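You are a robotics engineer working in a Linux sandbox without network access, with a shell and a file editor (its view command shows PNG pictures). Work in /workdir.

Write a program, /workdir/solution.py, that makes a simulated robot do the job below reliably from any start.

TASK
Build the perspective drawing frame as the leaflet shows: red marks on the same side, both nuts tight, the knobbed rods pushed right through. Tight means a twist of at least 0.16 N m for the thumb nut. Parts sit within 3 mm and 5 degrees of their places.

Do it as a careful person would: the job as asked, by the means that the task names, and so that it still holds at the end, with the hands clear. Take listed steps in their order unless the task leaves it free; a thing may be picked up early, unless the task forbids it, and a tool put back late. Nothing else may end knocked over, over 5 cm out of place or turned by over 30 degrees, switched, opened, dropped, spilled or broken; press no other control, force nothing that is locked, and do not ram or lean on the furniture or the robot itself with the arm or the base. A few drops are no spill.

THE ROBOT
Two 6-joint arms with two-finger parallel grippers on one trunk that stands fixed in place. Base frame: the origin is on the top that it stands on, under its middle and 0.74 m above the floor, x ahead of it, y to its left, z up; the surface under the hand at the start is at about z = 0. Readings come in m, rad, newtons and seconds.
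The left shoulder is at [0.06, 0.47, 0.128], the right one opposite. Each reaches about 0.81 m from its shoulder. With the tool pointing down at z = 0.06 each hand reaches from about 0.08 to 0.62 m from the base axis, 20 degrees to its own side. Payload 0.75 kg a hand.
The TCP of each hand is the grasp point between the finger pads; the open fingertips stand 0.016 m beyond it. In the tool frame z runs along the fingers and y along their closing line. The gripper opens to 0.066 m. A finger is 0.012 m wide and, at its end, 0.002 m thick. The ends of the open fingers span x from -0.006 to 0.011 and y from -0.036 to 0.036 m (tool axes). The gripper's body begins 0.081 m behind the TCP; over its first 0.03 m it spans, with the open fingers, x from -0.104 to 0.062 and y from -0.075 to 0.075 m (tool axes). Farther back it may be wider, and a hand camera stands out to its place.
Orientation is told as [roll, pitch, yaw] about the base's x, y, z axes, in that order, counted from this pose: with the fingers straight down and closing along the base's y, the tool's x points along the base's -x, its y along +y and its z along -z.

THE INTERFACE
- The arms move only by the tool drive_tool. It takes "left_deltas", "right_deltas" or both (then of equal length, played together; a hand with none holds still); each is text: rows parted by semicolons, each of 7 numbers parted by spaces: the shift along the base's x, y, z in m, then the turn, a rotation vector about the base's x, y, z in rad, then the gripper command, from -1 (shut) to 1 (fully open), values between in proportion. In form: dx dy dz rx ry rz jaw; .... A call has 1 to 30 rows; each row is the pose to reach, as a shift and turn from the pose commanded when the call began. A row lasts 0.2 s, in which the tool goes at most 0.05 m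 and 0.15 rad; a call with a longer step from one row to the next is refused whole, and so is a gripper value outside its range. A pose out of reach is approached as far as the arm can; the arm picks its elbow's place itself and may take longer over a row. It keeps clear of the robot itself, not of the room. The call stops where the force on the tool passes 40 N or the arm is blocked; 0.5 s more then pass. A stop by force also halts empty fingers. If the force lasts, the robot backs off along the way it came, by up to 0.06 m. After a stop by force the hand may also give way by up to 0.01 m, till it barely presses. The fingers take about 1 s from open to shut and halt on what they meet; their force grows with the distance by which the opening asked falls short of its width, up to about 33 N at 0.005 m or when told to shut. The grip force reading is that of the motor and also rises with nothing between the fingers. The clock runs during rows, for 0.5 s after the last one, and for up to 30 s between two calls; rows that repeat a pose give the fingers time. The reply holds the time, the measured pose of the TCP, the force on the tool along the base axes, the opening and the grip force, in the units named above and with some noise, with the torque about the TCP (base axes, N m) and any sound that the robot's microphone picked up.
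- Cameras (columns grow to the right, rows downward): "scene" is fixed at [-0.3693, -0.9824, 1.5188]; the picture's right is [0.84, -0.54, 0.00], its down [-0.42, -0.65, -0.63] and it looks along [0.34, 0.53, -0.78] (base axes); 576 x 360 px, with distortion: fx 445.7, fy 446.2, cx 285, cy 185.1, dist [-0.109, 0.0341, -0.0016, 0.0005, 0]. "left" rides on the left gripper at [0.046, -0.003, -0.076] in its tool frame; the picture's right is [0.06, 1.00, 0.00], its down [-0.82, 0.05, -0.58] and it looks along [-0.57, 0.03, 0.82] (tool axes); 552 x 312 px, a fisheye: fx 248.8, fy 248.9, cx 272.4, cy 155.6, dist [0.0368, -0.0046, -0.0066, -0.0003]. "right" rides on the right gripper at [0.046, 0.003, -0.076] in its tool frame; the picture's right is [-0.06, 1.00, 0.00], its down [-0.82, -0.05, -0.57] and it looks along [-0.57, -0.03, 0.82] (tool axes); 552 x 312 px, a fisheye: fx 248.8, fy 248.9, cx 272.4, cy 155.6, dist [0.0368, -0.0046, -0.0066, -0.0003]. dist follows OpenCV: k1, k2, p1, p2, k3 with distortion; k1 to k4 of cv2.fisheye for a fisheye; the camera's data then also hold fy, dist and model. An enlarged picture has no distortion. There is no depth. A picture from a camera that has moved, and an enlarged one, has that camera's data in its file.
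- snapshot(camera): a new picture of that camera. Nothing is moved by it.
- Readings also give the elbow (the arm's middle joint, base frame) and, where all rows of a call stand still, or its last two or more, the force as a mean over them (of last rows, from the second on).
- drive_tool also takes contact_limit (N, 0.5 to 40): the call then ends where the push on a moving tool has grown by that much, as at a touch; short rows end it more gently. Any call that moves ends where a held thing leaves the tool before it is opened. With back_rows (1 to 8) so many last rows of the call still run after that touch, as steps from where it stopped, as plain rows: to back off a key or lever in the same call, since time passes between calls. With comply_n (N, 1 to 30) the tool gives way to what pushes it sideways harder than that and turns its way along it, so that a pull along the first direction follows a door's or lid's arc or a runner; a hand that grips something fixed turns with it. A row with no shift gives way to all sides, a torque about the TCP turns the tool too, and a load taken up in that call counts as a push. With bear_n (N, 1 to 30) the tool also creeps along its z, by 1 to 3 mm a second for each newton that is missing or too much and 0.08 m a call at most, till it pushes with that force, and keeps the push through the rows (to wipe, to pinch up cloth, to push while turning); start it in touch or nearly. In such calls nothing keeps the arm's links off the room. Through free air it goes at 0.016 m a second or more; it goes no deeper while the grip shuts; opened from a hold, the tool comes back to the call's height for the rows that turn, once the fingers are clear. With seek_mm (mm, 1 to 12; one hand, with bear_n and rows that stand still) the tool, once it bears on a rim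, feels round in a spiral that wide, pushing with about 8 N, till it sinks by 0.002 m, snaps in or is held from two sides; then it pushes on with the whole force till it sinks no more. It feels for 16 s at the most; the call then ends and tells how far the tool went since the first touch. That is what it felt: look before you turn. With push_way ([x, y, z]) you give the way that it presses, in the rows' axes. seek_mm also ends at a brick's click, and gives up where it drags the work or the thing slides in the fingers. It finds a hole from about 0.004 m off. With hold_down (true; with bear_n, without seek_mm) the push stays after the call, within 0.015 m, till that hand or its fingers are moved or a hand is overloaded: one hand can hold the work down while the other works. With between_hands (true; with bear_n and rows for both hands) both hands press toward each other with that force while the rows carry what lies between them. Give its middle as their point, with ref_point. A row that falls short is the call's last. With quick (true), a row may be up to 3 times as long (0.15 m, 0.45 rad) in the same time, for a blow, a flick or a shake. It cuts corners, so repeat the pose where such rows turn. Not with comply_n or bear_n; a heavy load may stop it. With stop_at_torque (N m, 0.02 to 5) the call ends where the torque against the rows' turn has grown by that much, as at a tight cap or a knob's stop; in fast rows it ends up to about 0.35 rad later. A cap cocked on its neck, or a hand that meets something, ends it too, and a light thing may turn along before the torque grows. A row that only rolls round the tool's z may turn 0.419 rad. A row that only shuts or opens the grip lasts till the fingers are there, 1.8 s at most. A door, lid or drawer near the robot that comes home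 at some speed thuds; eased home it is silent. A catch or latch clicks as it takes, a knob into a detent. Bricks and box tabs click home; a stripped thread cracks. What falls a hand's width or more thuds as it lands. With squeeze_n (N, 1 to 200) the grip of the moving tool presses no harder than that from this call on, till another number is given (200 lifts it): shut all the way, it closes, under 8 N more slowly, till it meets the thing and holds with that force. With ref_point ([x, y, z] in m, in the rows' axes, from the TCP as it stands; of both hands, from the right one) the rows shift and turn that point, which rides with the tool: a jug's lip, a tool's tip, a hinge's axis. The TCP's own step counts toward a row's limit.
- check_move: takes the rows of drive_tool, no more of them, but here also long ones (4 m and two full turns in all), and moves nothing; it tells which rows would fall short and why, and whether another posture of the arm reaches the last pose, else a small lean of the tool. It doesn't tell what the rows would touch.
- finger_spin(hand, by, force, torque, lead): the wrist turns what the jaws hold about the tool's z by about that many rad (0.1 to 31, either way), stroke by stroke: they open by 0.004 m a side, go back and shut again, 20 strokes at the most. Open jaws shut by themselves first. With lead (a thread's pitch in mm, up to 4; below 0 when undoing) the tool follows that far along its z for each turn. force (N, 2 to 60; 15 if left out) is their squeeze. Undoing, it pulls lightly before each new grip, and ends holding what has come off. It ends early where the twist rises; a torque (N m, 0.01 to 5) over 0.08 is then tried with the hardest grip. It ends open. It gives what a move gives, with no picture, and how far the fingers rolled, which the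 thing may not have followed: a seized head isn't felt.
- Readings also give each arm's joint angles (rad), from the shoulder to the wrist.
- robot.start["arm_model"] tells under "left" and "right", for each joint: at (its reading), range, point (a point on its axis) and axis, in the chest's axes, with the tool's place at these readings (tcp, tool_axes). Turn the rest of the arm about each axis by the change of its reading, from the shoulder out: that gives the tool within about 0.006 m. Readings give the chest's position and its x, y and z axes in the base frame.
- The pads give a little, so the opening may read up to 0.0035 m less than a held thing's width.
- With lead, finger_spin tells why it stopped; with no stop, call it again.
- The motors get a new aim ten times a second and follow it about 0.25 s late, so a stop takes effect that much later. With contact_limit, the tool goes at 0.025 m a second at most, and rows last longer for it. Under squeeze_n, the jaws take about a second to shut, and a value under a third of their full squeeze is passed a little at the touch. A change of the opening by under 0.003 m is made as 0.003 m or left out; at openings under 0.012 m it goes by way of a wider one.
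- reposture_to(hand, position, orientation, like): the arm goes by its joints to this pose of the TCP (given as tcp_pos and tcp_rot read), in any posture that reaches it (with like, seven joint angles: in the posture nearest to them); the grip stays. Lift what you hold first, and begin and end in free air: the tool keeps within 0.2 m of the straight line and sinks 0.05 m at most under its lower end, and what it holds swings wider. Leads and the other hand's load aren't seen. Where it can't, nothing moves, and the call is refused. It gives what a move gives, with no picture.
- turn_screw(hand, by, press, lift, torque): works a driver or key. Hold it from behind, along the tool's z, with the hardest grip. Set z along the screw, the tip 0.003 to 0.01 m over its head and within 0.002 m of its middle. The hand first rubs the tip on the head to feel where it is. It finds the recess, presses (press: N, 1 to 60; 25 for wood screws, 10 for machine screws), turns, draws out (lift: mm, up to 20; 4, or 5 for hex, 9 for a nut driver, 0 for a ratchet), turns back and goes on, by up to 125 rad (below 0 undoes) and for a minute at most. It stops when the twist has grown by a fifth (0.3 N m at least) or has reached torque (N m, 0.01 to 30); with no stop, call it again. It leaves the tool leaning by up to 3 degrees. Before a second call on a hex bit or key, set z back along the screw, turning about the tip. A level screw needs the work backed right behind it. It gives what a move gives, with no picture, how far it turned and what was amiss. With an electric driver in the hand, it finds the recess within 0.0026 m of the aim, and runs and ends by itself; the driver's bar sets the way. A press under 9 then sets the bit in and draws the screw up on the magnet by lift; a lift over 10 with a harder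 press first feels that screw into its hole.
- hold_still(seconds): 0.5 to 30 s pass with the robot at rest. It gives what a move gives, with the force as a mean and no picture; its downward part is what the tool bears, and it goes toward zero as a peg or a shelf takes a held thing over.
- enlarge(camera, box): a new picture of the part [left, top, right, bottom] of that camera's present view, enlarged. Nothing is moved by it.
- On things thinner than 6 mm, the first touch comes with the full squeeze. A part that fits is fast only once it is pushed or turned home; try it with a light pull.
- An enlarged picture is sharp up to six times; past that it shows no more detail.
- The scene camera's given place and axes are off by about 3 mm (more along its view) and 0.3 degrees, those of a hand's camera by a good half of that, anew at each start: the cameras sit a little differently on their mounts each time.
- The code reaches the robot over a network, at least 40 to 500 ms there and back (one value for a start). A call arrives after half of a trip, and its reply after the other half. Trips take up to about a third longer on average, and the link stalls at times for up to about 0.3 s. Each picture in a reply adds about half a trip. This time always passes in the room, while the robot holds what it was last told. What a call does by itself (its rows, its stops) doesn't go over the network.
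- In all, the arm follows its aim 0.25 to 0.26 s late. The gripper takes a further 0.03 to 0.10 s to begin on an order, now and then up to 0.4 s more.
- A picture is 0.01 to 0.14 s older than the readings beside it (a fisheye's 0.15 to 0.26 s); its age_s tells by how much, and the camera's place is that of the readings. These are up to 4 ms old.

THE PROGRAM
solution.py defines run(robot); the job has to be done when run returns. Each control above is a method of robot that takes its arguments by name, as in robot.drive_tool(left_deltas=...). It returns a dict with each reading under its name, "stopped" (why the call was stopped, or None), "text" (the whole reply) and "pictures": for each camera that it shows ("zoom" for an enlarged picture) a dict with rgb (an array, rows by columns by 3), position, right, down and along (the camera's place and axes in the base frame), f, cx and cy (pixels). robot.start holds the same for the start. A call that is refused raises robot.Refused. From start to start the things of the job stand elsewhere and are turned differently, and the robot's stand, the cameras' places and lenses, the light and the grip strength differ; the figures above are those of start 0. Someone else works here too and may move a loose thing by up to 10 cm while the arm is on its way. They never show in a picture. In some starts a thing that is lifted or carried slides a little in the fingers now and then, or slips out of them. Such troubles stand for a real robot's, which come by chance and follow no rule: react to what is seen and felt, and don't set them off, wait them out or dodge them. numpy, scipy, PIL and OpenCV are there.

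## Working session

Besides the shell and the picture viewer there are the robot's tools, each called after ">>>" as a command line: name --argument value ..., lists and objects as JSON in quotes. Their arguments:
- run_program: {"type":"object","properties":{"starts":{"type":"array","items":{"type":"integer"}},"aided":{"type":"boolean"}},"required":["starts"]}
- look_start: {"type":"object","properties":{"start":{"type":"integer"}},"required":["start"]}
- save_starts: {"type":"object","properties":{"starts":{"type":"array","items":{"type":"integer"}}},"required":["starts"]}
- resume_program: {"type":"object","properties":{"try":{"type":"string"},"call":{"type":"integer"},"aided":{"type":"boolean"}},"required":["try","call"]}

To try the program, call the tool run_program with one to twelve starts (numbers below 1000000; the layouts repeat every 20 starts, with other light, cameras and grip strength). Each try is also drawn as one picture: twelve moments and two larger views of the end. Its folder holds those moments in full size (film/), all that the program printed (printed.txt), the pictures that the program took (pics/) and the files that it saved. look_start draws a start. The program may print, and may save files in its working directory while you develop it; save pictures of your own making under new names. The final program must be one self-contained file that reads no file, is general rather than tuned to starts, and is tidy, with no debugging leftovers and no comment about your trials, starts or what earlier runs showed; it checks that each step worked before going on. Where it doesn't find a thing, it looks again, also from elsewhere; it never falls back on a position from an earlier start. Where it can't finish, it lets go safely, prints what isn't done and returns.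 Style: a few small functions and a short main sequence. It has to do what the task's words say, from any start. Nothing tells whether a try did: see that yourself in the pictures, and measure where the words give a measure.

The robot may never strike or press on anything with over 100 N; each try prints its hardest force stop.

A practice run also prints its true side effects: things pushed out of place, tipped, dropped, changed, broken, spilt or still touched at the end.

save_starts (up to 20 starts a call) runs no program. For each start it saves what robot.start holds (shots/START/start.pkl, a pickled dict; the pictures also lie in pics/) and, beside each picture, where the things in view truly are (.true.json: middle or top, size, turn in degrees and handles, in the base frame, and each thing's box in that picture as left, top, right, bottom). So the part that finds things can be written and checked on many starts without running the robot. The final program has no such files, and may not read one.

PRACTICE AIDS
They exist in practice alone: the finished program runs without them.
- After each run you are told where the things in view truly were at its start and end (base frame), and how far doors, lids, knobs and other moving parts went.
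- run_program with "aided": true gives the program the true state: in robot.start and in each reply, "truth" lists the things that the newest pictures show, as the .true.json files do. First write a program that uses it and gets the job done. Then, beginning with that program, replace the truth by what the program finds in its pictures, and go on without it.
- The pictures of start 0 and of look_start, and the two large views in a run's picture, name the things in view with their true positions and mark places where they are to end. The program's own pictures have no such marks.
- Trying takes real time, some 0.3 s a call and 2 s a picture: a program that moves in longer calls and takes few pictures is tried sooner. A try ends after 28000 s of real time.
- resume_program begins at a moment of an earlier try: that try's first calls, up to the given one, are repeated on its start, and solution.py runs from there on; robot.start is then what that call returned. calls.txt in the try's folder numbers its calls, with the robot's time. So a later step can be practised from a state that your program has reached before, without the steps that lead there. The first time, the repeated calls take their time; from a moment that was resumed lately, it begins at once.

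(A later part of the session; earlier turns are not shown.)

```bash
cd /workdir; cat src/d_parts.py src/e_vision.py
```

```text
# ---------------------------------------------------------------- the parts (millimetres)

def board_shape():
    shape = Shape().box((-120, -100, 8), (120, 100, 25), lambda m: m[1] == 100 and m[2] > 20 or (m[2], m[1]) == (25, 0))
    shape.box((-120, 40, 25), (120, 100, 37), lambda m: m[2] == 25 and m[1] != 40)
    for s in (-1, 1):
        shape.line((120 * s, -100, 25), (120 * s, 40, 25), Z, X * s).slot(91 * s, 65, 37, 14, 18)
    for x in (-40, 0, 40):
        shape.ring((x, 75, 37), Z, 4.2, hole=True)
    return shape.slot(0, -75, 25, 14.4, 10.4)


def stand_shape():
    return Shape().box((-100, -60, 0), (100, 60, 30), lambda m: m[2] == 0).slot(60, 35, 30, 14.4, 10.4)


def rest_shape():
    shape = Shape().box((-85, -45, 0), (85, 45, 5), lambda m: m[2] < 5)
    for s in (-1, 1):
        shape.box((75 * s - 5, -45, 5), (75 * s + 5, 45, 23.5), lambda m: m[2] == 5)
    return shape


def upright_shape():
    shape = Shape().box((-11, -13, 0), (11, 13, 120)).box((-6.6, -8.6, -24), (6.6, 8.6, 0), lambda m: m[2] == 0)
    for s, z in itertools.product((-1, 1), (40, 80)):
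        shape.ring((11 * s, 0, z), X * s, 6)
    return shape.tube((0, 0, 120), (0, 0, 143), 3).ring((0, 0, 144.5), Z, 2.6)


def pointed_shape(length):
    shape = Shape().tube((0, 0, 5), (0, 0, length), 2.5).tube((0, 0, 0), (0, 0, 5), 1.1, 2.5)
    return shape.ring((0, 0, 0), -Z, 1.1, walls=True).ring((0, 0, 5), -Z, 2.5, walls=True)


def rod_shape():
    return pointed_shape(153).tube((0, 0, 153), (0, 0, 158), 2.5, 1.1).ring((0, 0, 158), Z, 1.1, walls=True)


def rail_shape():
    shape = Shape().box((-108, -17, 0), (108, 17, 16))
    for x, y, r in ((-91, -4, 3.3), (91, -4, 3.3), (-40, 6, 2.8), (0, 6, 2.8), (40, 6, 2.8)):
        shape.ring((x, y, 16), Z, r, hole=True)
    return shape.outline([(-30, -17, 16), (30, -17, 16), (30, -9, 16), (-30, -9, 16)], Z)


def nut_shape():
    shape = Shape().tube((0, 0, 6), (0, 0, 17), 11.8).tube((0, 0, 0), (0, 0, 6), 7)
    return shape.ring((0, 0, 17), Z, 11.7).ring((0, 0, 17), Z, 3.2, hole=True)


def knobbed_shape():
    shape = pointed_shape(212).tube((0, 0, 212), (0, 0, 230), 7.5)
    return shape.ring((0, 0, 212), -Z, 7.5, walls=True).ring((0, 0, 230), Z, 7.5, walls=True)


def post_shape():
    shape = Shape().box((-11, -8, 0), (11, 8, 47)).box((-6.9, -4.9, -14), (6.9, 4.9, 0), lambda m: m[2] == 0)
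    return shape.slot(0, 0, 47, 12.6, 5.8)


def peep_shape():
    shape = Shape().box((-6, -2.5, 0), (6, 2.5, 24), lambda m: m[2] == 24)
    shape.solid(np.vstack([circle((0, y, 40), Y, 18, 16) for y in (-2.5, 2.5)]))
    for s in (-1, 1):
        shape.ring((0, 2.5 * s, 40), Y * s, 18, walls=True)
    return shape


def leaflet_shape():
    corners = [(x, y, z) for x in (-210, 210) for y, z in ((-96, 0), (46, 265), (96, 0))]
    return Shape().solid(corners).outline([corners[k] for k in (0, 1, 4, 3)], unit((0, -265, 142)), hole=-1)


def robot_shape():
    shape = Shape().tube((0, 0, 0), (0, 0, 80), 53).tube((0, 0, 80), (0, 0, 135), 36).tube((0, 0, 135), (0, 0, 600), 22)
    for side in SIDE:
        foot = shoulder(side) / MM * (1, 1, 0)
        shape.tube(foot, foot + Z * 25, 125).tube(foot, foot + Z * 160, 75)
    return shape


@functools.cache
def hand_shape(opening_mm):
    """The gripper's body, camera and fingers, with the fingertips' outlines as the camera sees them."""
    shape = Shape().block((-34, -75, -114), (36, 75, -81)).block((-104, -28, -155), (0, 28, -90))
    shape.block((25, -24, -105), (64, 24, -62)).block((-42, -42, -225), (42, 42, -110))
    rings = ((16.1, -1.1, 8.9, -0.1, 1.5), (-25, -16, 16.8, 4, 20.3), (-81, -30, 26, 9, 42))
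    for s in (-1, 1):
        tip, mid, root = ([(x, s * (opening_mm / 2 + y), z) for x in (x0, x1) for y in (y0, y1)] for z, x0, x1, y0, y1 in rings)
        shape.solid(tip + mid).solid(mid + root)
        shape.line(tip[2], tip[0], -Z, dark=Y * s).line(tip[0], mid[0], -Z, dark=Y * s).line(tip[3], mid[3], -Z, dark=-X)
    return shape


Hold = collections.namedtuple("Hold", "pose width cost")
Kind = collections.namedtuple("Kind", "shape twins rests holds")


def at(x, y, z):
    return shift(np.array([x, y, z]) * MM)


def spins(count):
    return [turn(Z * k * 2 * math.pi / count) for k in range(count)]


def lying(height, spin=0):
    return at(0, 0, height) @ turn(Y * 90 * DEG) @ turn(Z * spin * DEG)


def holds(places, widths, tilts, pad=np.eye(4)):
    """Ways to grip a part from above at a point of the pads. The widths go evenly round it; a tilt brings the camera nearer to its foot."""
    return [Hold(at(*place) @ spin @ turn(-Y * tilt * DEG) @ pose(DOWN) @ inv(pad), width * MM, cost + tilt_cost)
            for place, cost in places.items() for spin, width in zip(spins(len(widths)), widths) if width
            for tilt, tilt_cost in tilts.items()]


TILTS = {0: 0, 8: 0.1, 16: 0.5, 24: 1.5, 32: 3, -8: 1, 45: 5, 60: 7, -60: 8}
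KINDS = {
    "board": Kind(board_shape(), spins(1), [np.eye(4)], []),
    "leaflet": Kind(leaflet_shape(), spins(1), [np.eye(4)], []),
    "stand": Kind(stand_shape(), spins(1), [np.eye(4)], []),
    "rest": Kind(rest_shape(), spins(1), [np.eye(4)], []),
    "upright": Kind(upright_shape(), spins(2), [lying(11), lying(13, 90)],
                    holds({(0, 0, 97): 0, (0, 0, 70): 0.5}, [26, 22] * 2, TILTS)),
    "rod": Kind(rod_shape(), spins(16), [lying(2.5)], holds({(0, 0, 135): 0, (0, 0, 110): 0.5}, [5] * 16, TILTS)),
    "rail": Kind(rail_shape(), spins(1), [np.eye(4)],
                 holds({(x, 0, 21): abs(x) / 20 for x in range(-60, 61, 20)}, [34, 0] * 2, {0: 0, 12: 0.5, -12: 0.5, 24: 1.5, -24: 1.5})),
    "nut": Kind(nut_shape(), spins(16), [np.eye(4)], holds({(0, 0, 22): 0}, [24] * 16, {0: 0, 15: 1, 30: 2})),
    "knobbed rod": Kind(knobbed_shape(), spins(4), [lying(5)],
                        holds({(0, 0, 222.5): 0}, [15] * 4, {-38: 0.5, -45: 0, -53: 0.3, -60: 1}, at(3.5, 0, 10))
                        + holds({(0, 0, 150): 0, (0, 0, 180): 0}, [5] * 4, {-70: 0, -80: 0.5, -90: 1}, at(3, 0, 8))),
    "post": Kind(post_shape(), spins(2), [at(0, 0, 14), lying(11), lying(8, 90)],
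                 holds({(0, 0, 33): 0}, [16, 22] * 2, TILTS, at(2, 0, 7))),
    "peep sight": Kind(peep_shape(), spins(2), [lying(2.5, 90)], holds({(0, 0, 50): 0}, [5, 0] * 2, {**TILTS, 0: 1.5, 8: 1})
                       + holds({(0, 0, 46): 4}, [0, 36] * 2, TILTS)),
}
STOCK = {
    "stand": [("upright", at(x, 35, 30)) for x in (-70, -5)] + [("rod", at(x, -35, 6)) for x in (-75, -30, 15)]
    + [("peep sight", at(65, -35, 14))],
    "rest": [("knobbed rod", at(-112, y, 0) @ lying(20.5)) for y in (-25, 25)],
}


# ---------------------------------------------------------------- pictures

TABLE = ((-0.05, -0.62), (0.78, 0.62))


def camera_pose(picture):
    u, _, vt = np.linalg.svd(np.column_stack([picture[k] for k in ("right", "down", "along")]))
    return pose(u @ vt, picture["position"])


class View:
    """An enlarged picture (free of distortion), and the state of the hand whose camera took it."""

    def __init__(self, picture, camera):
        self.camera, self.joints, self.jaws = camera, camera.parent.q, camera.parent.shape
        self.f, self.mid = picture["f"], np.array([picture["cx"], picture["cy"]])
        self.rgb = np.asarray(picture["rgb"], np.float32)
        self.size = np.array(self.rgb.shape[1::-1])
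        self.tone = tones(cv2.GaussianBlur(self.rgb, (0, 0), 0.8))
        self.maps = {}

    def recall(self):
        """Set the model of the hand as it stood when the picture was taken."""
        self.camera.parent.read(self.joints)
        self.camera.parent.shape = self.jaws

    @property
    def eye(self):
        return self.camera.world[:3, 3]

    def project(self, points):
        q = apply(inv(self.camera.world), points)
        return q[..., :2] / np.maximum(q[..., 2:], 1e-4) * self.f + self.mid

    def inside(self, pixels, margin=2):
        return ((pixels > margin) & (pixels < self.size - 1 - margin)).all(-1)

    def edge_maps(self, blur):
        """For eight slants, at half size: how near an edge of that slant is, within blur pixels."""
        if not self.maps:
            tone = cv2.GaussianBlur(self.tone, (0, 0), 0.8)
            gx, gy = (cv2.Sobel(tone, cv2.CV_32F, 1 - k, k, scale=0.25) for k in (0, 1))
            xx, xy, yy = (gx * gx).sum(-1), (gx * gy).sum(-1), (gy * gy).sum(-1)
            size, slant = np.hypot(xx - yy, 2 * xy) ** 0.5, np.arctan2(2 * xy, xx - yy)
            size = np.maximum(size - cv2.blur(size, (9, 9)) - 0.012, 0)
            self.maps[0] = [(size / (size + 0.03) * np.clip(3 * np.cos(slant - k * math.pi / 4) - 1.8, 0, 1))
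                            .astype(np.float32) for k in range(8)]
        if blur not in self.maps:
            disc = cv2.getStructuringElement(cv2.MORPH_ELLIPSE, (blur // 2 * 2 + 1,) * 2)
            self.maps[blur] = np.array([cv2.GaussianBlur(cv2.dilate(m, disc), (0, 0), 0.4 * blur)[::2, ::2]
                                        for m in self.maps[0]])
        return self.maps[blur]


def tones(rgb):
    """Brightness and two colour axes, on a scale where shade matters little."""
    r, g, b = np.moveaxis(np.log(rgb + 14), -1, 0)
    return np.stack([(r + g + b) / 3, 2.0 * (r - g), 1.2 * (g - b)], -1).astype(np.float32)


def sample(image, pixels):
    shape = pixels.shape[:-1]
    maps = pixels.reshape(shape[0], -1, 2).astype(np.float32)
    return cv2.remap(image, maps, None, cv2.INTER_LINEAR, borderMode=cv2.BORDER_REPLICATE).reshape(*shape, -1)


def along_lines(lines, count):
    """Points spread along lines, each with its tangent and dark side; and the line of each."""
    index = np.repeat(np.arange(len(lines)), count)
    part = (np.arange(len(index)) - np.repeat(np.cumsum(count) - count, count) + 0.5) / count[index]
    a, b = lines[index, :3], lines[index, 3:6]
    return np.column_stack([a + (b - a) * part[:, None], unit(b - a), lines[index, 12:]]), index


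def edge_points(view, body, others, spacing=5.0):
    """Points on the body's visible edges: place, tangent and dark side in its own axes, and weight."""
    T = body.world
    eye = apply(inv(T), view.eye)
    lines = body.shape.edges(eye)
    span = np.linalg.norm(view.project(apply(T, lines[:, :3])) - view.project(apply(T, lines[:, 3:6])), axis=1)
    count = np.clip(np.round(span / spacing), 1, 60).astype(int)
    table, index = along_lines(lines, count)
    table = np.column_stack([table, np.minimum(span / count / spacing, 1)[index]])
    table = table[view.inside(view.project(apply(T, table[:, :3])))]
    table = table[~body.shape.hides(eye, table[:, :3], -0.15 * MM)]
    for other in others:
        if other is not body and len(table):
            back = inv(other.world)
            near = table[:, :3] + unit(eye - table[:, :3]) * 2 * MM
            table = table[~other.shape.hides(apply(back, view.eye), apply(back @ T, near), 0.3 * MM)]
    return table


def image_edges(view, body, table):
    """World points, pixels, picture normals and signs toward the dark side of edge points."""
    T = body.world
    points = apply(T, table[:, :3])
    pixels = view.project(points)
    along = unit(view.project(apply(T, table[:, :3] + 1e-4 * table[:, 3:6])) - pixels)
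    normal = along[:, ::-1] * (1, -1)
    dark = np.sign(((view.project(apply(T, table[:, :3] + 1e-4 * table[:, 6:9])) - pixels) * normal).sum(1))
    return points, pixels, normal, dark * table[:, 6:9].any(1)


def edge_strength(view, pixels, normal, dark, reach):
    """How much the picture changes across each edge point, for shifts along its normal."""
    steps = np.arange(-reach - 2, reach + 3)
    line = pixels[:, None] + normal[:, None] * steps[None, :, None]
    along = (normal[:, ::-1] * (-1, 1))[:, None]
    tone = sum(sample(view.tone, line + along * k) for k in (-1.5, 0, 1.5)) / 3
    change = tone[:, 2:] - tone[:, :-2]
    light = np.exp(tone[..., 0])
    light = (light[:, 2:] - light[:, :-2]) / cv2.blur(light, (7, 1))[:, 1:-1]
    strength = np.sqrt(light ** 2 + (change[..., 1:] ** 2).sum(-1))
    return np.where(light * dark[:, None] > 0, 0, strength)


def nearest_edges(strength, spread):
    """Offset and weight of the likeliest edge on each line of strengths."""
    left, mid, right = strength[:, :-2], strength[:, 1:-1], strength[:, 2:]
    reach = mid.shape[1] // 2
    exact = np.arange(-reach, reach + 1) + np.clip(0.5 * (right - left) / np.maximum(2 * mid - left - right, 1e-6), -0.5, 0.5)
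    worth = np.where((mid >= left) & (mid > right) & (mid > 0.04), mid / (mid + 0.1), 0)
    best = np.argmax(worth * np.exp(-0.5 * (exact / spread) ** 2), 1)
    rows = np.arange(len(mid))
    return exact[rows, best], worth[rows, best]


def pixel_rates(view, body, points, free):
    """How the pixels of the body's points move as each free body shifts and turns in its own axes."""
    C = view.camera.world
    q = apply(inv(C), points)
    pull = (C[:3, :2].T[None] - (q[:, :2] / q[:, 2:])[:, :, None] * C[:3, 2]) * (view.f / q[:, 2])[:, None, None]
    blocks = []
    for other in free:
        T = other.world
        sign = (other in body.chain()) - (other in view.camera.chain())
        blocks += [sign * pull @ T[:3, :3], sign * np.cross((points - T[:3, 3])[:, None], pull) @ T[:3, :3]]
    return np.concatenate(blocks, -1)


def slants(normal):
    return np.round(np.arctan2(normal[..., 1], normal[..., 0]) / math.pi * 8).astype(int) % 8


def best_apart(draws, scores, scale, count):
    """The best of the draws, no two of them within one step of the scale."""
    order, best = draws[np.argsort(-scores)[:20 * count]], []
    while len(order) and len(best) < count:
        best.append(order[0])
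        order = order[np.linalg.norm((order - order[0]) / scale, axis=1) > 1]
    return np.array(best)


# ---------------------------------------------------------------- searching a picture for a shape

def top_edges(shape, rest, count=48):
    """Points, tangents and weights, evenly along the edges that a resting shape shows from above."""
    eye = apply(inv(rest), Z * 5)
    lines = shape.edges(eye)
    length = np.linalg.norm(lines[:, 3:6] - lines[:, :3], axis=1) * np.where(lines[:, 12:].any(1), 2, 1)
    table, _ = along_lines(lines, np.round(length / length.sum() * 600).astype(int))
    table = table[~shape.hides(eye, table[:, :3], -0.15 * MM)]
    table = table[np.linspace(0, len(table) - 1, count).astype(int)]
    return apply(rest, table[:, :3]), table[:, 3:6] @ rest[:3, :3].T


def open_maps(view, blur, others):
    """Edge maps that are neutral where known things cover the picture, and beyond its rim."""
    maps = view.edge_maps(blur).copy()
    cover = np.ones(maps.shape[1:], np.uint8)
    cover[1:-1, 1:-1] = 0
    for other in others:
        for corners in other.shape.corners:
            points = apply(other.world, corners)
            if apply(inv(view.camera.world), points)[:, 2].min() > 0.004:
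                cv2.fillConvexPoly(cover, cv2.convexHull(np.round(view.project(points) / 2).astype(np.int32)), 1)
    maps[:, cover > 0] = 0.12
    return maps, cover


def edge_scores(view, maps, points, tangents, spots):
    """The mean of the edge maps along the edge points, for each spot (x, y, yaw)."""
    back, scores = inv(view.camera.world), []
    for part in np.array_split(spots, len(spots) // 2000 + 1):
        c, s, none = np.cos(part[:, 2]), np.sin(part[:, 2]), np.zeros(len(part))
        R = (back[:3, :3] @ np.array([[c, -s, none], [s, c, none], [none, none, none + 1]]).transpose(2, 0, 1)).astype(np.float32)
        q = R @ points.T.astype(np.float32) + apply(back, part * (1, 1, 0))[:, :, None].astype(np.float32)
        t, xy = R @ tangents.T.astype(np.float32), q[:, :2] / np.maximum(q[:, 2:], 0.01)
        along = t[:, :2] - xy * t[:, 2:]
        u, v = (np.clip((xy[:, k] * view.f + view.mid[k]) / 2, 0, maps.shape[2 - k] - 1).astype(np.int32) for k in (0, 1))
        slant = np.round(np.arctan2(-along[:, 0], along[:, 1]) * (8 / math.pi)).astype(np.int32) & 7
        scores.append(maps[slant, v, u].mean(1))
    return np.concatenate(scores)


def sightings(view, shape, rest, others, yaws, count=3):
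    """The likeliest poses, with scores, at which the shape rests in the picture."""
    points, tangents = top_edges(shape, rest)
    radius = np.linalg.norm(points[:, :2], axis=1).max()
    pixel = (view.eye[2] - points[:, 2].mean()) / view.f
    blurs = (20, 14, 8) if radius > 60 * pixel else (8, 5, 3)
    scale, rng = np.array([1, 1, 1 / radius]) * pixel, np.random.default_rng(0)
    step = 0.8 * blurs[0] * scale
    grid = np.mgrid[TABLE[0][0]:TABLE[1][0]:step[0], TABLE[0][1]:TABLE[1][1]:step[1]].reshape(2, -1).T
    grid = grid[view.inside(view.project(np.c_[grid, np.full(len(grid), points[:, 2].mean())]), -0.3 * radius / pixel)]
    spots = np.array([np.c_[grid, np.full(len(grid), yaw)] for yaw in np.arange(*yaws, step[2])]).reshape(-1, 3)
    if not len(spots):
        return []
    for blur in blurs + blurs[-1:]:
        maps, _ = open_maps(view, blur, others)
        best = best_apart(spots, edge_scores(view, maps, points, tangents, spots), 1.2 * blur * scale, 60)
        spots = np.repeat(best, 30, 0)
        spots += rng.normal(size=spots.shape) * 0.35 * blur * scale * (np.arange(len(spots)) % 30 > 0)[:, None]
    best = best_apart(best, edge_scores(view, maps, points, tangents, best), np.array([0.4 * radius, 0.4 * radius, 0.8]), count)
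    return [(score, flat(*spot) @ rest) for score, spot in zip(edge_scores(view, maps, points, tangents, best), best)]


# ---------------------------------------------------------------- fitting a shape to a picture

def spread(shift_mm, turn_deg):
    """A pose covariance from the spreads along and about a body's own axes."""
    return np.diag(np.maximum(np.r_[np.broadcast_to(shift_mm, 3) * MM, np.broadcast_to(turn_deg, 3) * DEG], 1e-5) ** 2)


class Fit:
    """Moves the free bodies, within their joint covariance, till the body's edges meet the picture's."""

    def __init__(self, view, body, free, cov, others):
        self.view, self.body, self.free, self.others = view, body, free, others
        self.first = [b.T for b in free]
        self.cov, self.prior = cov, np.linalg.inv(cov)
        self.seen, self.share = 0.0, 0.0

    def place(self, poses):
        for body, T in zip(self.free, poses):
            body.T = T

    def nudge(self, change):
        self.place([b.T @ twist(d) for b, d in zip(self.free, change.reshape(-1, 6))])

    def gone(self):
        return np.concatenate([gap(np.eye(4), inv(T) @ b.T) for T, b in zip(self.first, self.free)])

    def refine(self, reaches):
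        for step, reach in enumerate(reaches):
            if step % 2 == 0:
                table = edge_points(self.view, self.body, self.others)
            if not len(table):
                self.seen, self.share = 0.0, 0.0
                break
            points, pixels, normal, dark = image_edges(self.view, self.body, table)
            offset, worth = nearest_edges(edge_strength(self.view, pixels, normal, dark, reach), 0.6 * reach)
            weight = table[:, 9] * np.where(dark != 0, 2.0, 1.0)
            self.seen = weight.sum()
            close = np.clip(0.3 * MM * self.view.f / np.linalg.norm(points - self.view.eye, axis=1), 1.3, 2.4)
            self.share = weight[(worth > 0) & (np.abs(offset) < close)].sum() / max(self.seen, 12)
            J = (pixel_rates(self.view, self.body, points, self.free) * normal[:, :, None]).sum(1)
            gone, change = self.gone(), np.zeros(len(self.prior))
            for scale in (0.6 * reach, 0.35 * reach, 0.25 * reach):
                w = worth * weight / (1 + ((offset - J @ change) / max(scale, 0.6)) ** 2) ** 2 / max(0.5 * reach, 1.5) ** 2
                self.cov = np.linalg.inv(J.T @ (J * w[:, None]) + self.prior)
                change = self.cov @ (J.T @ (w * offset) - self.prior @ gone)
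            self.nudge(change)
        return self

    def guesses(self, count):
        """Changes of the free poses, drawn from their covariance, under which many edges meet edges."""
        table = edge_points(self.view, self.body, self.others, 9.0)
        if len(table) < 4:
            return []
        points, pixels, normal, dark = image_edges(self.view, self.body, table)
        slant, weight = slants(normal), table[:, 9] * np.where(dark != 0, 3.0, 1.0)
        root = np.linalg.cholesky(np.linalg.inv(self.prior))
        effect = pixel_rates(self.view, self.body, points, self.free).reshape(-1, len(root)) @ root
        _, gain, ways = np.linalg.svd(effect / math.sqrt(len(table)), full_matrices=False)
        if gain[0] < 2.0:
            return []
        gain, ways, rng = gain[:6] + 1e-9, ways[:6], np.random.default_rng(0)
        draws = rng.normal(size=(3000, 6)) * 1.3 * np.clip(gain / 4, 0, 1)
        for blur in [b for b in (14, 8, 5) if b < gain[0]] + [3, 2]:
            maps = self.view.edge_maps(blur)
            at = pixels + (draws @ ways @ effect.T).reshape(len(draws), -1, 2)
            at = np.clip(at / 2, 0, np.array(maps.shape[:0:-1]) - 1).astype(int)
            scores = maps[slant, at[..., 1], at[..., 0]] @ weight / weight.sum() - 0.004 * (draws ** 2).sum(1)
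            best = best_apart(draws, scores, max(0.8 * blur, 3) / gain, 30)
            draws = np.repeat(best, 50, 0)
            jitter = rng.normal(size=draws.shape) * np.minimum(0.45 * blur / gain, 0.6) * np.clip(gain / 2, 0, 1)
            draws = draws + jitter * (np.arange(len(draws)) % 50 > 0)[:, None]
        return list(best[:count] @ ways @ root.T)

    def search(self, count=3):
        """Refine from the present poses and from a few good guesses, and keep the best."""
        results = []
        for change in [np.zeros(len(self.prior))] + self.guesses(count):
            self.place(self.first)
            self.nudge(change)
            gone = self.refine((7, 5, 3, 2)).gone()
            results.append((self.share - 0.002 * gone @ self.prior @ gone, [b.T for b in self.free]))
        self.place(max(results, key=lambda r: r[0])[1])
        return self.refine((3, 2, 2))


def swing_to_tip(view, rod, pivot):
    """Swing a rod that points away from the camera about a pivot, till its tip is where its colour ends in the picture."""
    along = np.linspace(0.06, -0.06, 400)
    line = apply(rod.world, along[:, None] * Z)
    colour = sample(view.tone, view.project(line)[:, None])[:, 0] * (0.3, 1, 1)
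    unlike = np.linalg.norm(colour - np.median(colour[:80], axis=0), axis=1)
    level = np.median(unlike[-120:]) / 2
    if level > 0.06 and view.inside(view.project(line[[0, -1]])).all():
        ray = unit(line[np.argmax(np.cumsum(np.sign(level - unlike)))] - view.eye)
        axis, rim = rod.world[:3, 2], apply(rod.world, 5 * MM * Z)
        rim = rim + 2.5 * MM * unit(np.cross(axis, np.cross(view.eye - rim, axis)))
        R = swing(rim - pivot, view.eye + ray * ((rim - view.eye) @ ray) - pivot)
        rod.T = inv(rod.parent.world) @ pose(R, pivot - R @ pivot) @ rod.world


class Belief:
    """The joint covariance of all that pictures can correct: the bodies' poses and the arms' errors."""

    def __init__(self):
        self.cov, self.slots = np.zeros((0, 0)), {}

    def reset(self, body, cov):
        if body not in self.slots:
            self.slots[body] = slice(len(self.cov), len(self.cov) + len(cov))
            self.cov = block_diag(self.cov, cov)
        slot = self.slots[body]
        self.cov[slot], self.cov[:, slot] = 0, 0
        self.cov[slot, slot] = cov

    def loosen(self, body, cov):
        self.cov[self.slots[body], self.slots[body]] += cov

    def rates(self, free):
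        rates = np.zeros((6 * len(free), len(self.cov)))
        for k, body in enumerate(free):
            rates[6 * k:6 * k + 6, self.slots[body]] = body.rates()
        return rates

    def fit(self, view, body, others, least):
        """Fit the body to the picture, and take the result in if at least this share of its edges is found."""
        free = [b for b in dict.fromkeys(view.camera.chain() + body.chain()) if b in self.slots]
        rates = self.rates(free)
        prior = rates @ self.cov @ rates.T + block_diag(*[b.jitter for b in free])
        fit = Fit(view, body, free, prior, others).search()
        gone, fit.result = fit.gone(), inv(view.camera.world) @ body.world
        fit.place(fit.first)
        if fit.share >= least:
            gain = self.cov @ rates.T @ fit.prior
            self.cov = self.cov - gain @ (prior - fit.cov) @ gain.T
            self.cov = (self.cov + self.cov.T) / 2
            for thing, slot in self.slots.items():
                thing.correct(gain[slot] @ gone)
        return fit
```

```bash
cd /workdir; cat src/f_arm.py src/g_room.py src/h_world.py
```

```text
# ---------------------------------------------------------------- one arm

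OPEN = 0.066
RUN_UP = 0.014
DROOP = np.array([0, 42, 30, 100, 100, 0]) * 1e-3
STIFFNESS = np.array([82.0, 205.0, 236.0, 54.0, 68.0, 23.0])


class Trouble(Exception):
    """A step did not work out."""


def levers(side, q):
    """The lever that the hand's weight has about each joint."""
    T, points, axes = arm_frames(side, q)
    return (np.cross(apply(T, -0.1 * Z) - points, -Z) * axes).sum(1)


def dead_band(side, q):
    """How far friction makes each joint trail its command."""
    return np.array([5, max(30 * abs(levers(side, q)[1]) - 2.5, 4), 7, 1.5, 1.5, 4]) * 1e-3


class Hand(Body):
    """The true pose of a hand, from its joint readings and from what these are off by."""

    jitter = spread(0.15, 0.03)

    def __init__(self, side):
        super().__init__(side + " hand")
        self.side, self.error, self.q = side, np.zeros(10), np.zeros(6)

    def error_basis(self, q):
        """Joint errors for each unknown: six offsets, and sag in step with the hand's weight."""
        load = levers(self.side, q) / (1, 0.4, 0.3, 0.1, 0.1, 1)
        return np.hstack([np.eye(6), np.diag(load)[:, 1:5]])

    def read(self, q):
        self.q, self.true_q = q, q + self.error_basis(q) @ self.error
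        self.T = arm_frames(self.side, self.true_q)[0]

    def reading_for(self, true_q):
        return true_q - self.error_basis(true_q) @ self.error

    def rates(self):
        R = self.T[:3, :3]
        return block_diag(R.T, R.T) @ jacobian(self.side, self.true_q) @ self.error_basis(self.q)

    def correct(self, change):
        self.error = self.error + change
        self.read(self.q)


class Arm:
    """Drives one arm, allowing for the friction and softness of its joints."""

    def __init__(self, robot, side, belief):
        self.robot, self.side, self.belief = robot, side, belief
        self.hand, self.sag, self.sag_doubt = Hand(side), np.zeros(6), 1.0
        mount = inv(read_pose(robot.start, side)) @ camera_pose(robot.start["pictures"][side])
        self.camera = Body("camera", T=mount, parent=self.hand)
        belief.reset(self.hand, np.diag(np.array([1.5, 1.5, 1.5, 2, 2, 2, 0.8, 0.8, 0.8, 0.8]) * DEG) ** 2)
        belief.reset(self.camera, spread(2, 0.2))
        self.jaw, self.held = OPEN, None
        self.hand.read(read_joints(robot.start, side))
        self.update(robot.start)
        self.resume()
        self.aim[:3, :3] = DOWN if self.aim[:3, :3].ravel() @ DOWN.ravel() > 2.99 else self.aim[:3, :3]

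    def update(self, reply):
        self.reply, self.opening = reply, reply[self.side + "_opening"]
        self.force = np.array(reply[self.side + "_force"], float)
        q = read_joints(reply, self.side)
        travel = norm(q - self.hand.q)
        self.belief.loosen(self.hand, np.diag([1] * 6 + [0] * 4) * (0.12 * DEG) ** 2 * (travel + 0.01))
        self.sag_doubt += 10 * travel
        self.hand.read(q)
        self.hand.shape = hand_shape(round(self.opening / MM * 2) / 2)

    def joints_for(self, T):
        q = joint_angles(self.side, T)
        if not within_limits(q, 0.02):
            raise Trouble(f"a pose is out of the {self.side} arm's reach")
        return q

    def play(self, rows, **options):
        text = "; ".join(" ".join(f"{v:.5f}" for v in (*row, self.jaw / OPEN * 2 - 1)) for row in rows)
        self.update(self.robot.drive_tool(**{self.side + "_deltas": text}, **options))
        self.aim = moved(self.aim, rows[-1])
        if self.reply["stopped"]:
            self.resume()
        return self.reply["stopped"]

    def send(self, poses, **options):
        """Play commanded poses, in as many calls as they need. Returns why it stopped, if it did."""
        rows, last = [], self.aim
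        for T in poses:
            d = gap(last, T)
            count = int(max(norm(d[:3]) / 0.045, norm(d[3:]) / 0.14)) + 1
            rows += [moved(last, d * (k + 1) / count) for k in range(count)]
            last = T
        for first in range(0, len(rows), 30):
            if self.play([gap(self.aim, T) for T in rows[first:first + 30]], **options):
                break
        return self.reply["stopped"]

    def roll(self, by, step=0.4):
        """Turn the hand about its own z."""
        angles = np.r_[np.linspace(0, by, int(abs(by) / step) + 2)[1:], by]
        return self.play([np.r_[0, 0, 0, self.aim[:3, 2] * a] for a in angles])

    def droop(self, q):
        return DROOP * levers(self.side, q) + self.sag

    def resume(self):
        """Take up the commanded pose anew, after the robot has chosen it by itself."""
        self.aim = arm_frames(self.side, self.hand.q - self.droop(self.hand.q))[0]

    def follow(self, joints, push=None):
        """Go through true joint angles, leading each joint by its dead band and by its share of a push.
        Without a push, the hand is taken to be free, and what it misses its goal by is allowed for from then on."""
        last, run, poses = self.hand.q.copy(), np.zeros(6), []
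        band = dead_band(self.side, last)
        rest = 0.5 * np.clip(joint_angles(self.side, self.aim) + self.droop(last) - last, -band, band)
        for q, wrench in zip(map(self.hand.reading_for, joints), np.broadcast_to(0.0 if push is None else push, (len(joints), 6))):
            step = (q - last) * (np.abs(q - last) > 1e-3)
            run, last = np.where(step * run < 0, step, run + step), last + step
            lead = np.where(run, np.sign(run) * dead_band(self.side, q), rest) + jacobian(self.side, q).T @ wrench / STIFFNESS
            poses.append(arm_frames(self.side, q + lead - self.droop(q))[0])
        stopped = self.send(poses + poses[-1:])
        if push is None and not stopped:
            gain = self.sag_doubt / (self.sag_doubt + 1)
            self.sag = self.sag + gain * (np.abs(run) > 0.7 * RUN_UP) * np.clip(self.hand.q - q, -0.02, 0.02)
            self.sag_doubt = gain + 0.2
        return stopped

    def line(self, start, end, step):
        """Joint angles along a straight way that ends gently."""
        d = gap(start, end)
        count = int(max(norm(d[:3]) / step, norm(d[3:]) / (4 * step))) + 1
        return [self.joints_for(moved(start, d * k / count)) for k in (*range(1, count), count - 0.3, count)]

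    def go(self, joints, push=None):
        """A move that has to go through."""
        stopped = self.follow(joints, push)
        if stopped:
            raise Trouble(f"the {self.side} arm was stopped: {stopped}")

    def glide(self, T, step=0.008, push=None):
        self.go(self.line(self.hand.T, T, step), push)

    def run_up(self, T, back):
        """Joint angles that lead to a pose from a shift farther back, such that no joint has to start from rest at the end."""
        goal = self.joints_for(T)
        run = goal - self.joints_for(shift(back) @ T)
        run = np.where(run > -1e-3, np.maximum(run, RUN_UP), np.minimum(run, -RUN_UP))
        return self.line(self.hand.T, shift(back) @ T, 0.01) + [goal - run * share for share in (1, 1, 0.65, 0.3, 0.1, 0)]

    def settle(self, T, back, tip=(0, 0, 0)):
        """Come to a pose from farther back, and again till the tip (in the hand's axes) is close to its line."""
        for _ in range(3):
            self.go(self.run_up(T, back))
            if norm(np.cross(apply(T, tip) - apply(self.hand.T, tip), unit(back))) < 1.6 * MM:
                break

    def thrust(self, T, back, end, step, push=np.zeros(6)):
        """Come to a pose from farther back, and go on to the end pose without a halt."""
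        self.go(self.run_up(T, back) + self.line(T, end, step), push)

    def rise(self, height):
        """Go up to this height, drawing in toward the shoulder as far as the reach asks."""
        up = shift(Z * max(height - self.hand.T[2, 3], 0)) @ self.hand.T
        inward = (shoulder(self.side) - up[:3, 3]) * (1, 1, 0)
        poses = [shift(inward * share) @ up for share in np.arange(0, 0.5, 0.05)]
        self.glide(next((T for T in poses if within_limits(joint_angles(self.side, T), 0.1)), self.hand.T), 0.02)

    def relax(self):
        """Stop pressing on whatever the hand touches."""
        self.follow([self.hand.true_q], np.zeros(6))

    def grip(self, width, **options):
        self.jaw = float(np.clip(width, 0, OPEN))
        self.send([self.aim], **options)

    def picture(self, point, half_angle):
        """An enlarged picture from the hand's camera toward a point."""
        ray = unit(apply(inv(self.camera.world), point))
        lens = self.robot.start["pictures"][self.side]
        height, width = lens["rgb"].shape[:2]
        u, v = unit(ray[:2]) * angle(ray, Z) * lens["f"] + (lens["cx"], lens["cy"])
        half = half_angle * lens["f"]
        u, v = np.clip(u, half, width - half), np.clip(v, 4, height - 4)
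        tall = min(half, v, height - v)
        box = [int(round(k)) for k in (u - half, v - tall, u + half, v + tall)]
        return View(self.robot.enlarge(camera=self.side, box=box)["pictures"]["zoom"], self.camera)


# ---------------------------------------------------------------- keeping clear

ROOMY = 0.022
SWEEP = np.array([0.5, 0.5, 0.45, 0.25, 0.3, 0.15])
WANDER = np.array([0.25, 0.3, 0.35, 0.2, 0.3, 0.4])


def merged(bodies, frame=np.eye(4)):
    shape = Shape()
    for body in bodies:
        shape.add(body.shape, frame @ body.world)
    return shape


def sweep(a, b):
    """About how far the hand goes between two sets of joint angles."""
    return norm((b - a) * SWEEP)


def path_length(path):
    return sum(map(sweep, path, path[1:]))


class Room:
    """What an arm has to keep clear of."""

    def __init__(self, side, bodies):
        self.side, self.shape = side, merged(bodies)

    def clearance(self, tool, q):
        T, joints, _ = arm_frames(self.side, q)
        forearm = self.shape.distance(np.linspace(joints[2], joints[3], 8), ROOMY + 0.04) - 0.04
        return self.shape.apart(tool, T, min(forearm, (tool.skin @ T[2, :3]).min() + T[2, 3]))

    def waypoints(self, start, goal, rng):
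        """Joint angles worth passing: above and behind both ends, then ever farther from the straight way."""
        for height, end in itertools.product((0.03, 0.06, 0.1, 0.15), (start, goal)):
            T = arm_frames(self.side, end)[0]
            yield from joint_angles(self.side, np.array([shift(Z * height) @ T, T @ shift(-Z * height)]))
        for count in range(1000):
            yield start + (goal - start) * rng.uniform(-0.1, 1.1) + rng.normal(size=6) * WANDER * rng.uniform(0.2, 1 + count / 400)

    def route(self, tool, start, goal, ramp):
        """Joint angles to pass on the way. The hand keeps farther off things, by ramp, the farther it is from both ends."""
        ends = [(q, self.clearance(tool, q) - 0.002) for q in (start, goal)]

        def free(q):
            return self.clearance(tool, q) >= min([ROOMY - 0.002] + [c + ramp * max(sweep(q, end) - 0.02, 0) for end, c in ends])

        def open_leg(a, b):
            return all(free(q) for q in rng.permutation(np.linspace(a, b, int(sweep(a, b) / 0.008) + 3)[1:-1]))

        def link(paths, q):
            nearest = sorted((path + [q] for path in paths), key=path_length)
            return next((path for path in nearest[:3] + nearest[3::len(nearest) // 4 + 1] if open_leg(*path[-2:])), None)

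        rng, trees, found = np.random.default_rng(0), ([[start]], [[goal]]), []
        if open_leg(start, goal):
            return [start, goal]
        for q in self.waypoints(start, goal, rng):
            if within_limits(q, 0.08) and free(q):
                links = [link(paths, q) for paths in trees]
                for paths, path in zip(trees, links):
                    paths += [path] if path else []
                found += [links[0] + links[1][-2::-1]] if all(links) else []
            if len(found) >= 6:
                break
        return min(found, key=lambda path: path_length(path) + 0.05 * len(path), default=None)


# ---------------------------------------------------------------- finding things and getting about

SURVEY = ((0.12, 0.25, 70, 0), (0.20, 0.10, 30, 0), (0.38, 0.20, 10, 10), (0.42, 0.40, 0, 5), (0.22, 0.45, 0, -5))
SECOND_SURVEY = ((0.15, 0.33, 110, 0), (0.27, 0.14, 70, 10), (0.40, 0.28, -30, 12), (0.36, 0.50, 50, 0), (0.30, 0.33, -40, 0))
PARK, HIGH = (0.20, 0.42, 0, 0), 0.29
FACING_THE_ROBOT = (-120 * DEG, -60 * DEG)
ON_TOP = spread((6, 6, 0), (0, 0, 4))
SLACK = {"upright": spread((0.5, 0.5, 0.3), (0.3, 0.3, 1)), "rod": spread((0.5, 0.5, 0.3), (2.5, 2.5, 0)),
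         "peep sight": spread((0.7, 0.7, 0.3), (2, 2, 2)), "knobbed rod": spread((0.4, 0.7, 3), (0.3, 0.1, 0))}


def overhead(side, x, y, yaw, tilt):
    """A hand pose above all things on the table, mirrored for the right arm."""
    return pose(rot(Z * SIDE[side] * yaw * DEG) @ rot(-Y * tilt * DEG) @ DOWN, (x, -SIDE[side] * y, HIGH))


def in_axes(T, cov):
    """A pose covariance given about some frame, in the axes of a body that stands at T in that frame."""
    R = T[:3, :3].T
    carry = np.block([[R, R @ np.cross(np.eye(3), T[:3, 3]).T], [np.zeros((3, 3)), R]])
    return carry @ cov @ carry.T


class Thing(Body):
    """A thing on the table."""

    def __init__(self, name, T=None, parent=None):
        self.kind = KINDS[name]
        super().__init__(name, self.kind.shape, T, parent)
        self.built = False

    def yaws(self, rest):
        """The range of turns on the table that covers all the ways in which it can look."""
        return FACING_THE_ROBOT if self.name == "leaflet" else (0, 2 * math.pi / (len(self.kind.twins) if rest[2, 2] > 0.9 else 1))

    @property
    def middle(self):
        return apply(self.world, self.shape.skin.mean(0))


class World:
    """The arms, and what is known of the things before them."""

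    def __init__(self, robot):
        self.robot, self.belief, self.things = robot, Belief(), []
        self.arms = [Arm(robot, side, self.belief) for side in SIDE]
        self.trunk = Body("robot", robot_shape())

    def named(self, name):
        return [thing for thing in self.things if thing.name == name]

    def other(self, arm):
        return self.arms[arm is self.arms[0]]

    def obstacles(self, without=None):
        return [self.trunk] + [thing for thing in self.things if without not in thing.chain()]

    def travel(self, arm, T):
        """Take the hand to a pose along a free way."""
        tool = merged([arm.hand] + [arm.held] * bool(arm.held), inv(arm.hand.T))
        tool.add(hand_shape(round(arm.jaw / MM)), np.eye(4))
        room, ends = Room(arm.side, self.obstacles(arm.held) + [self.other(arm).hand]), (arm.hand.true_q, arm.joints_for(T))
        path = room.route(tool, *ends, 0.15) or room.route(tool, *ends, 0.02)
        if not path:
            raise Trouble(f"the {arm.side} arm finds no free way")
        rows = []
        for a, b in zip(path, path[1:]):
            count = int(max(sweep(a, b) / 0.03, np.abs(b - a).max() / 0.13)) + 1
            rows += [a + (b - a) * share for share in np.r_[np.arange(1, count), count - 0.3, count] / count]
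        arm.go(rows)

    def park(self, arm):
        T = overhead(arm.side, *PARK)
        if norm(gap(arm.hand.T, T)[:3]) > 0.03:
            self.travel(arm, T)

    def fit(self, view, body, least=0.6):
        view.recall()
        return self.belief.fit(view, body, self.things + [view.camera.parent], least)

    def look(self, arm, point, half_angle, bodies):
        """Correct the bodies' poses from a new picture; tells for each whether it was found."""
        view = arm.picture(point, half_angle)
        return [self.fit(view, body).share >= 0.6 for body in bodies]

    def confirm(self, arm, thing, point, half_angle):
        """Correct the poses of a thing and of what it stands in; it has to be found."""
        chain = thing.chain()[::-1]
        self.belief.loosen(chain[0], in_axes(pose(chain[0].T[:3, :3]), spread((1, 1, 0), (0, 0, 0.4))))
        if not self.look(arm, point, half_angle, chain)[-1]:
            raise Trouble(f"the {thing.name} is not where it was")

    def now(self):
        """Set the models of the hands back to the present, after work on older pictures."""
        for arm in self.arms:
            arm.update(arm.reply)

    def survey(self, stations):
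        views = []
        for arm in self.arms:
            self.park(self.other(arm))
            for station in stations:
                self.travel(arm, overhead(arm.side, *station))
                views.append(arm.picture(apply(arm.hand.T, 0.3 * Z), 0.6))
                self.fit(views[-1], arm.hand, 0.7)
                if station is stations[1]:
                    views.append(arm.picture((0.55, 0, 0.1), 0.7))
        return views

    def search(self, thing, views, rests):
        """Place the thing where the pictures show it best, if they show it."""
        model = Body(thing.name, Shape().add(thing.shape, np.eye(4)))
        for name, T in STOCK.get(thing.name, []) * (thing not in self.things):
            model.shape.add(KINDS[name].shape, T)
        known, seen = [t for t in self.things if thing not in t.chain()], []
        for view in views:
            view.recall()
            spots = [spot for rest in rests for spot in sightings(view, model.shape, rest, known + [view.camera.parent], thing.yaws(rest))]
            seen += [(rank, -score, view, T) for rank, (score, T) in enumerate(sorted(spots, key=lambda s: -s[0]))]
        fits = []
        for _, _, view, model.T in sorted(seen, key=lambda s: s[:2]):
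            view.recall()
            doubt = in_axes(pose(model.T[:3, :3]), ON_TOP)
            fit = Fit(view, model, [model], doubt + spread(1, 0.5), known + [view.camera.parent]).search()
            fits.append((fit.seen * (fit.share - 0.62), view, model.T))
            if len(fits) >= len(views) and max(f[0] for f in fits) > 10:
                break
        self.now()
        if not fits or max(f[0] for f in fits) < 3:
            return False
        _, best, T = max(fits, key=lambda f: f[0])
        rest = max(rests, key=lambda rest: rest[2, :3] @ T[2, :3] - abs(rest[2, 3] - T[2, 3]))
        thing.T, thing.parent = flat(*T[:2, 3], yaw_of(T @ inv(rest))) @ rest, None
        self.belief.reset(thing, in_axes(pose(thing.T[:3, :3]), ON_TOP))
        self.things += [thing] * (thing not in self.things)
        for view in sorted(views, key=lambda view: view is not best):
            self.fit(view, thing, 0.7)
        self.now()
        return True

    def find_all(self):
        """Look over the table till every thing of the job is found."""
        missing, views = ["board", "stand", "rest", "rail", "leaflet", "nut", "nut", "post"], []
        for arm in self.arms:
            arm.rise(HIGH)
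        for stations in (SURVEY, SECOND_SURVEY):
            views += self.survey(stations)
            for name in list(missing):
                thing = Thing(name)
                if self.search(thing, views, thing.kind.rests):
                    missing.remove(name)
                    for part in [Thing(kind, T, thing) for kind, T in STOCK.get(name, [])]:
                        self.belief.reset(part, SLACK[part.name])
                        self.things.append(part)
            if set(missing) <= {"leaflet"}:
                return
        raise Trouble("not found: " + ", ".join(missing))
```

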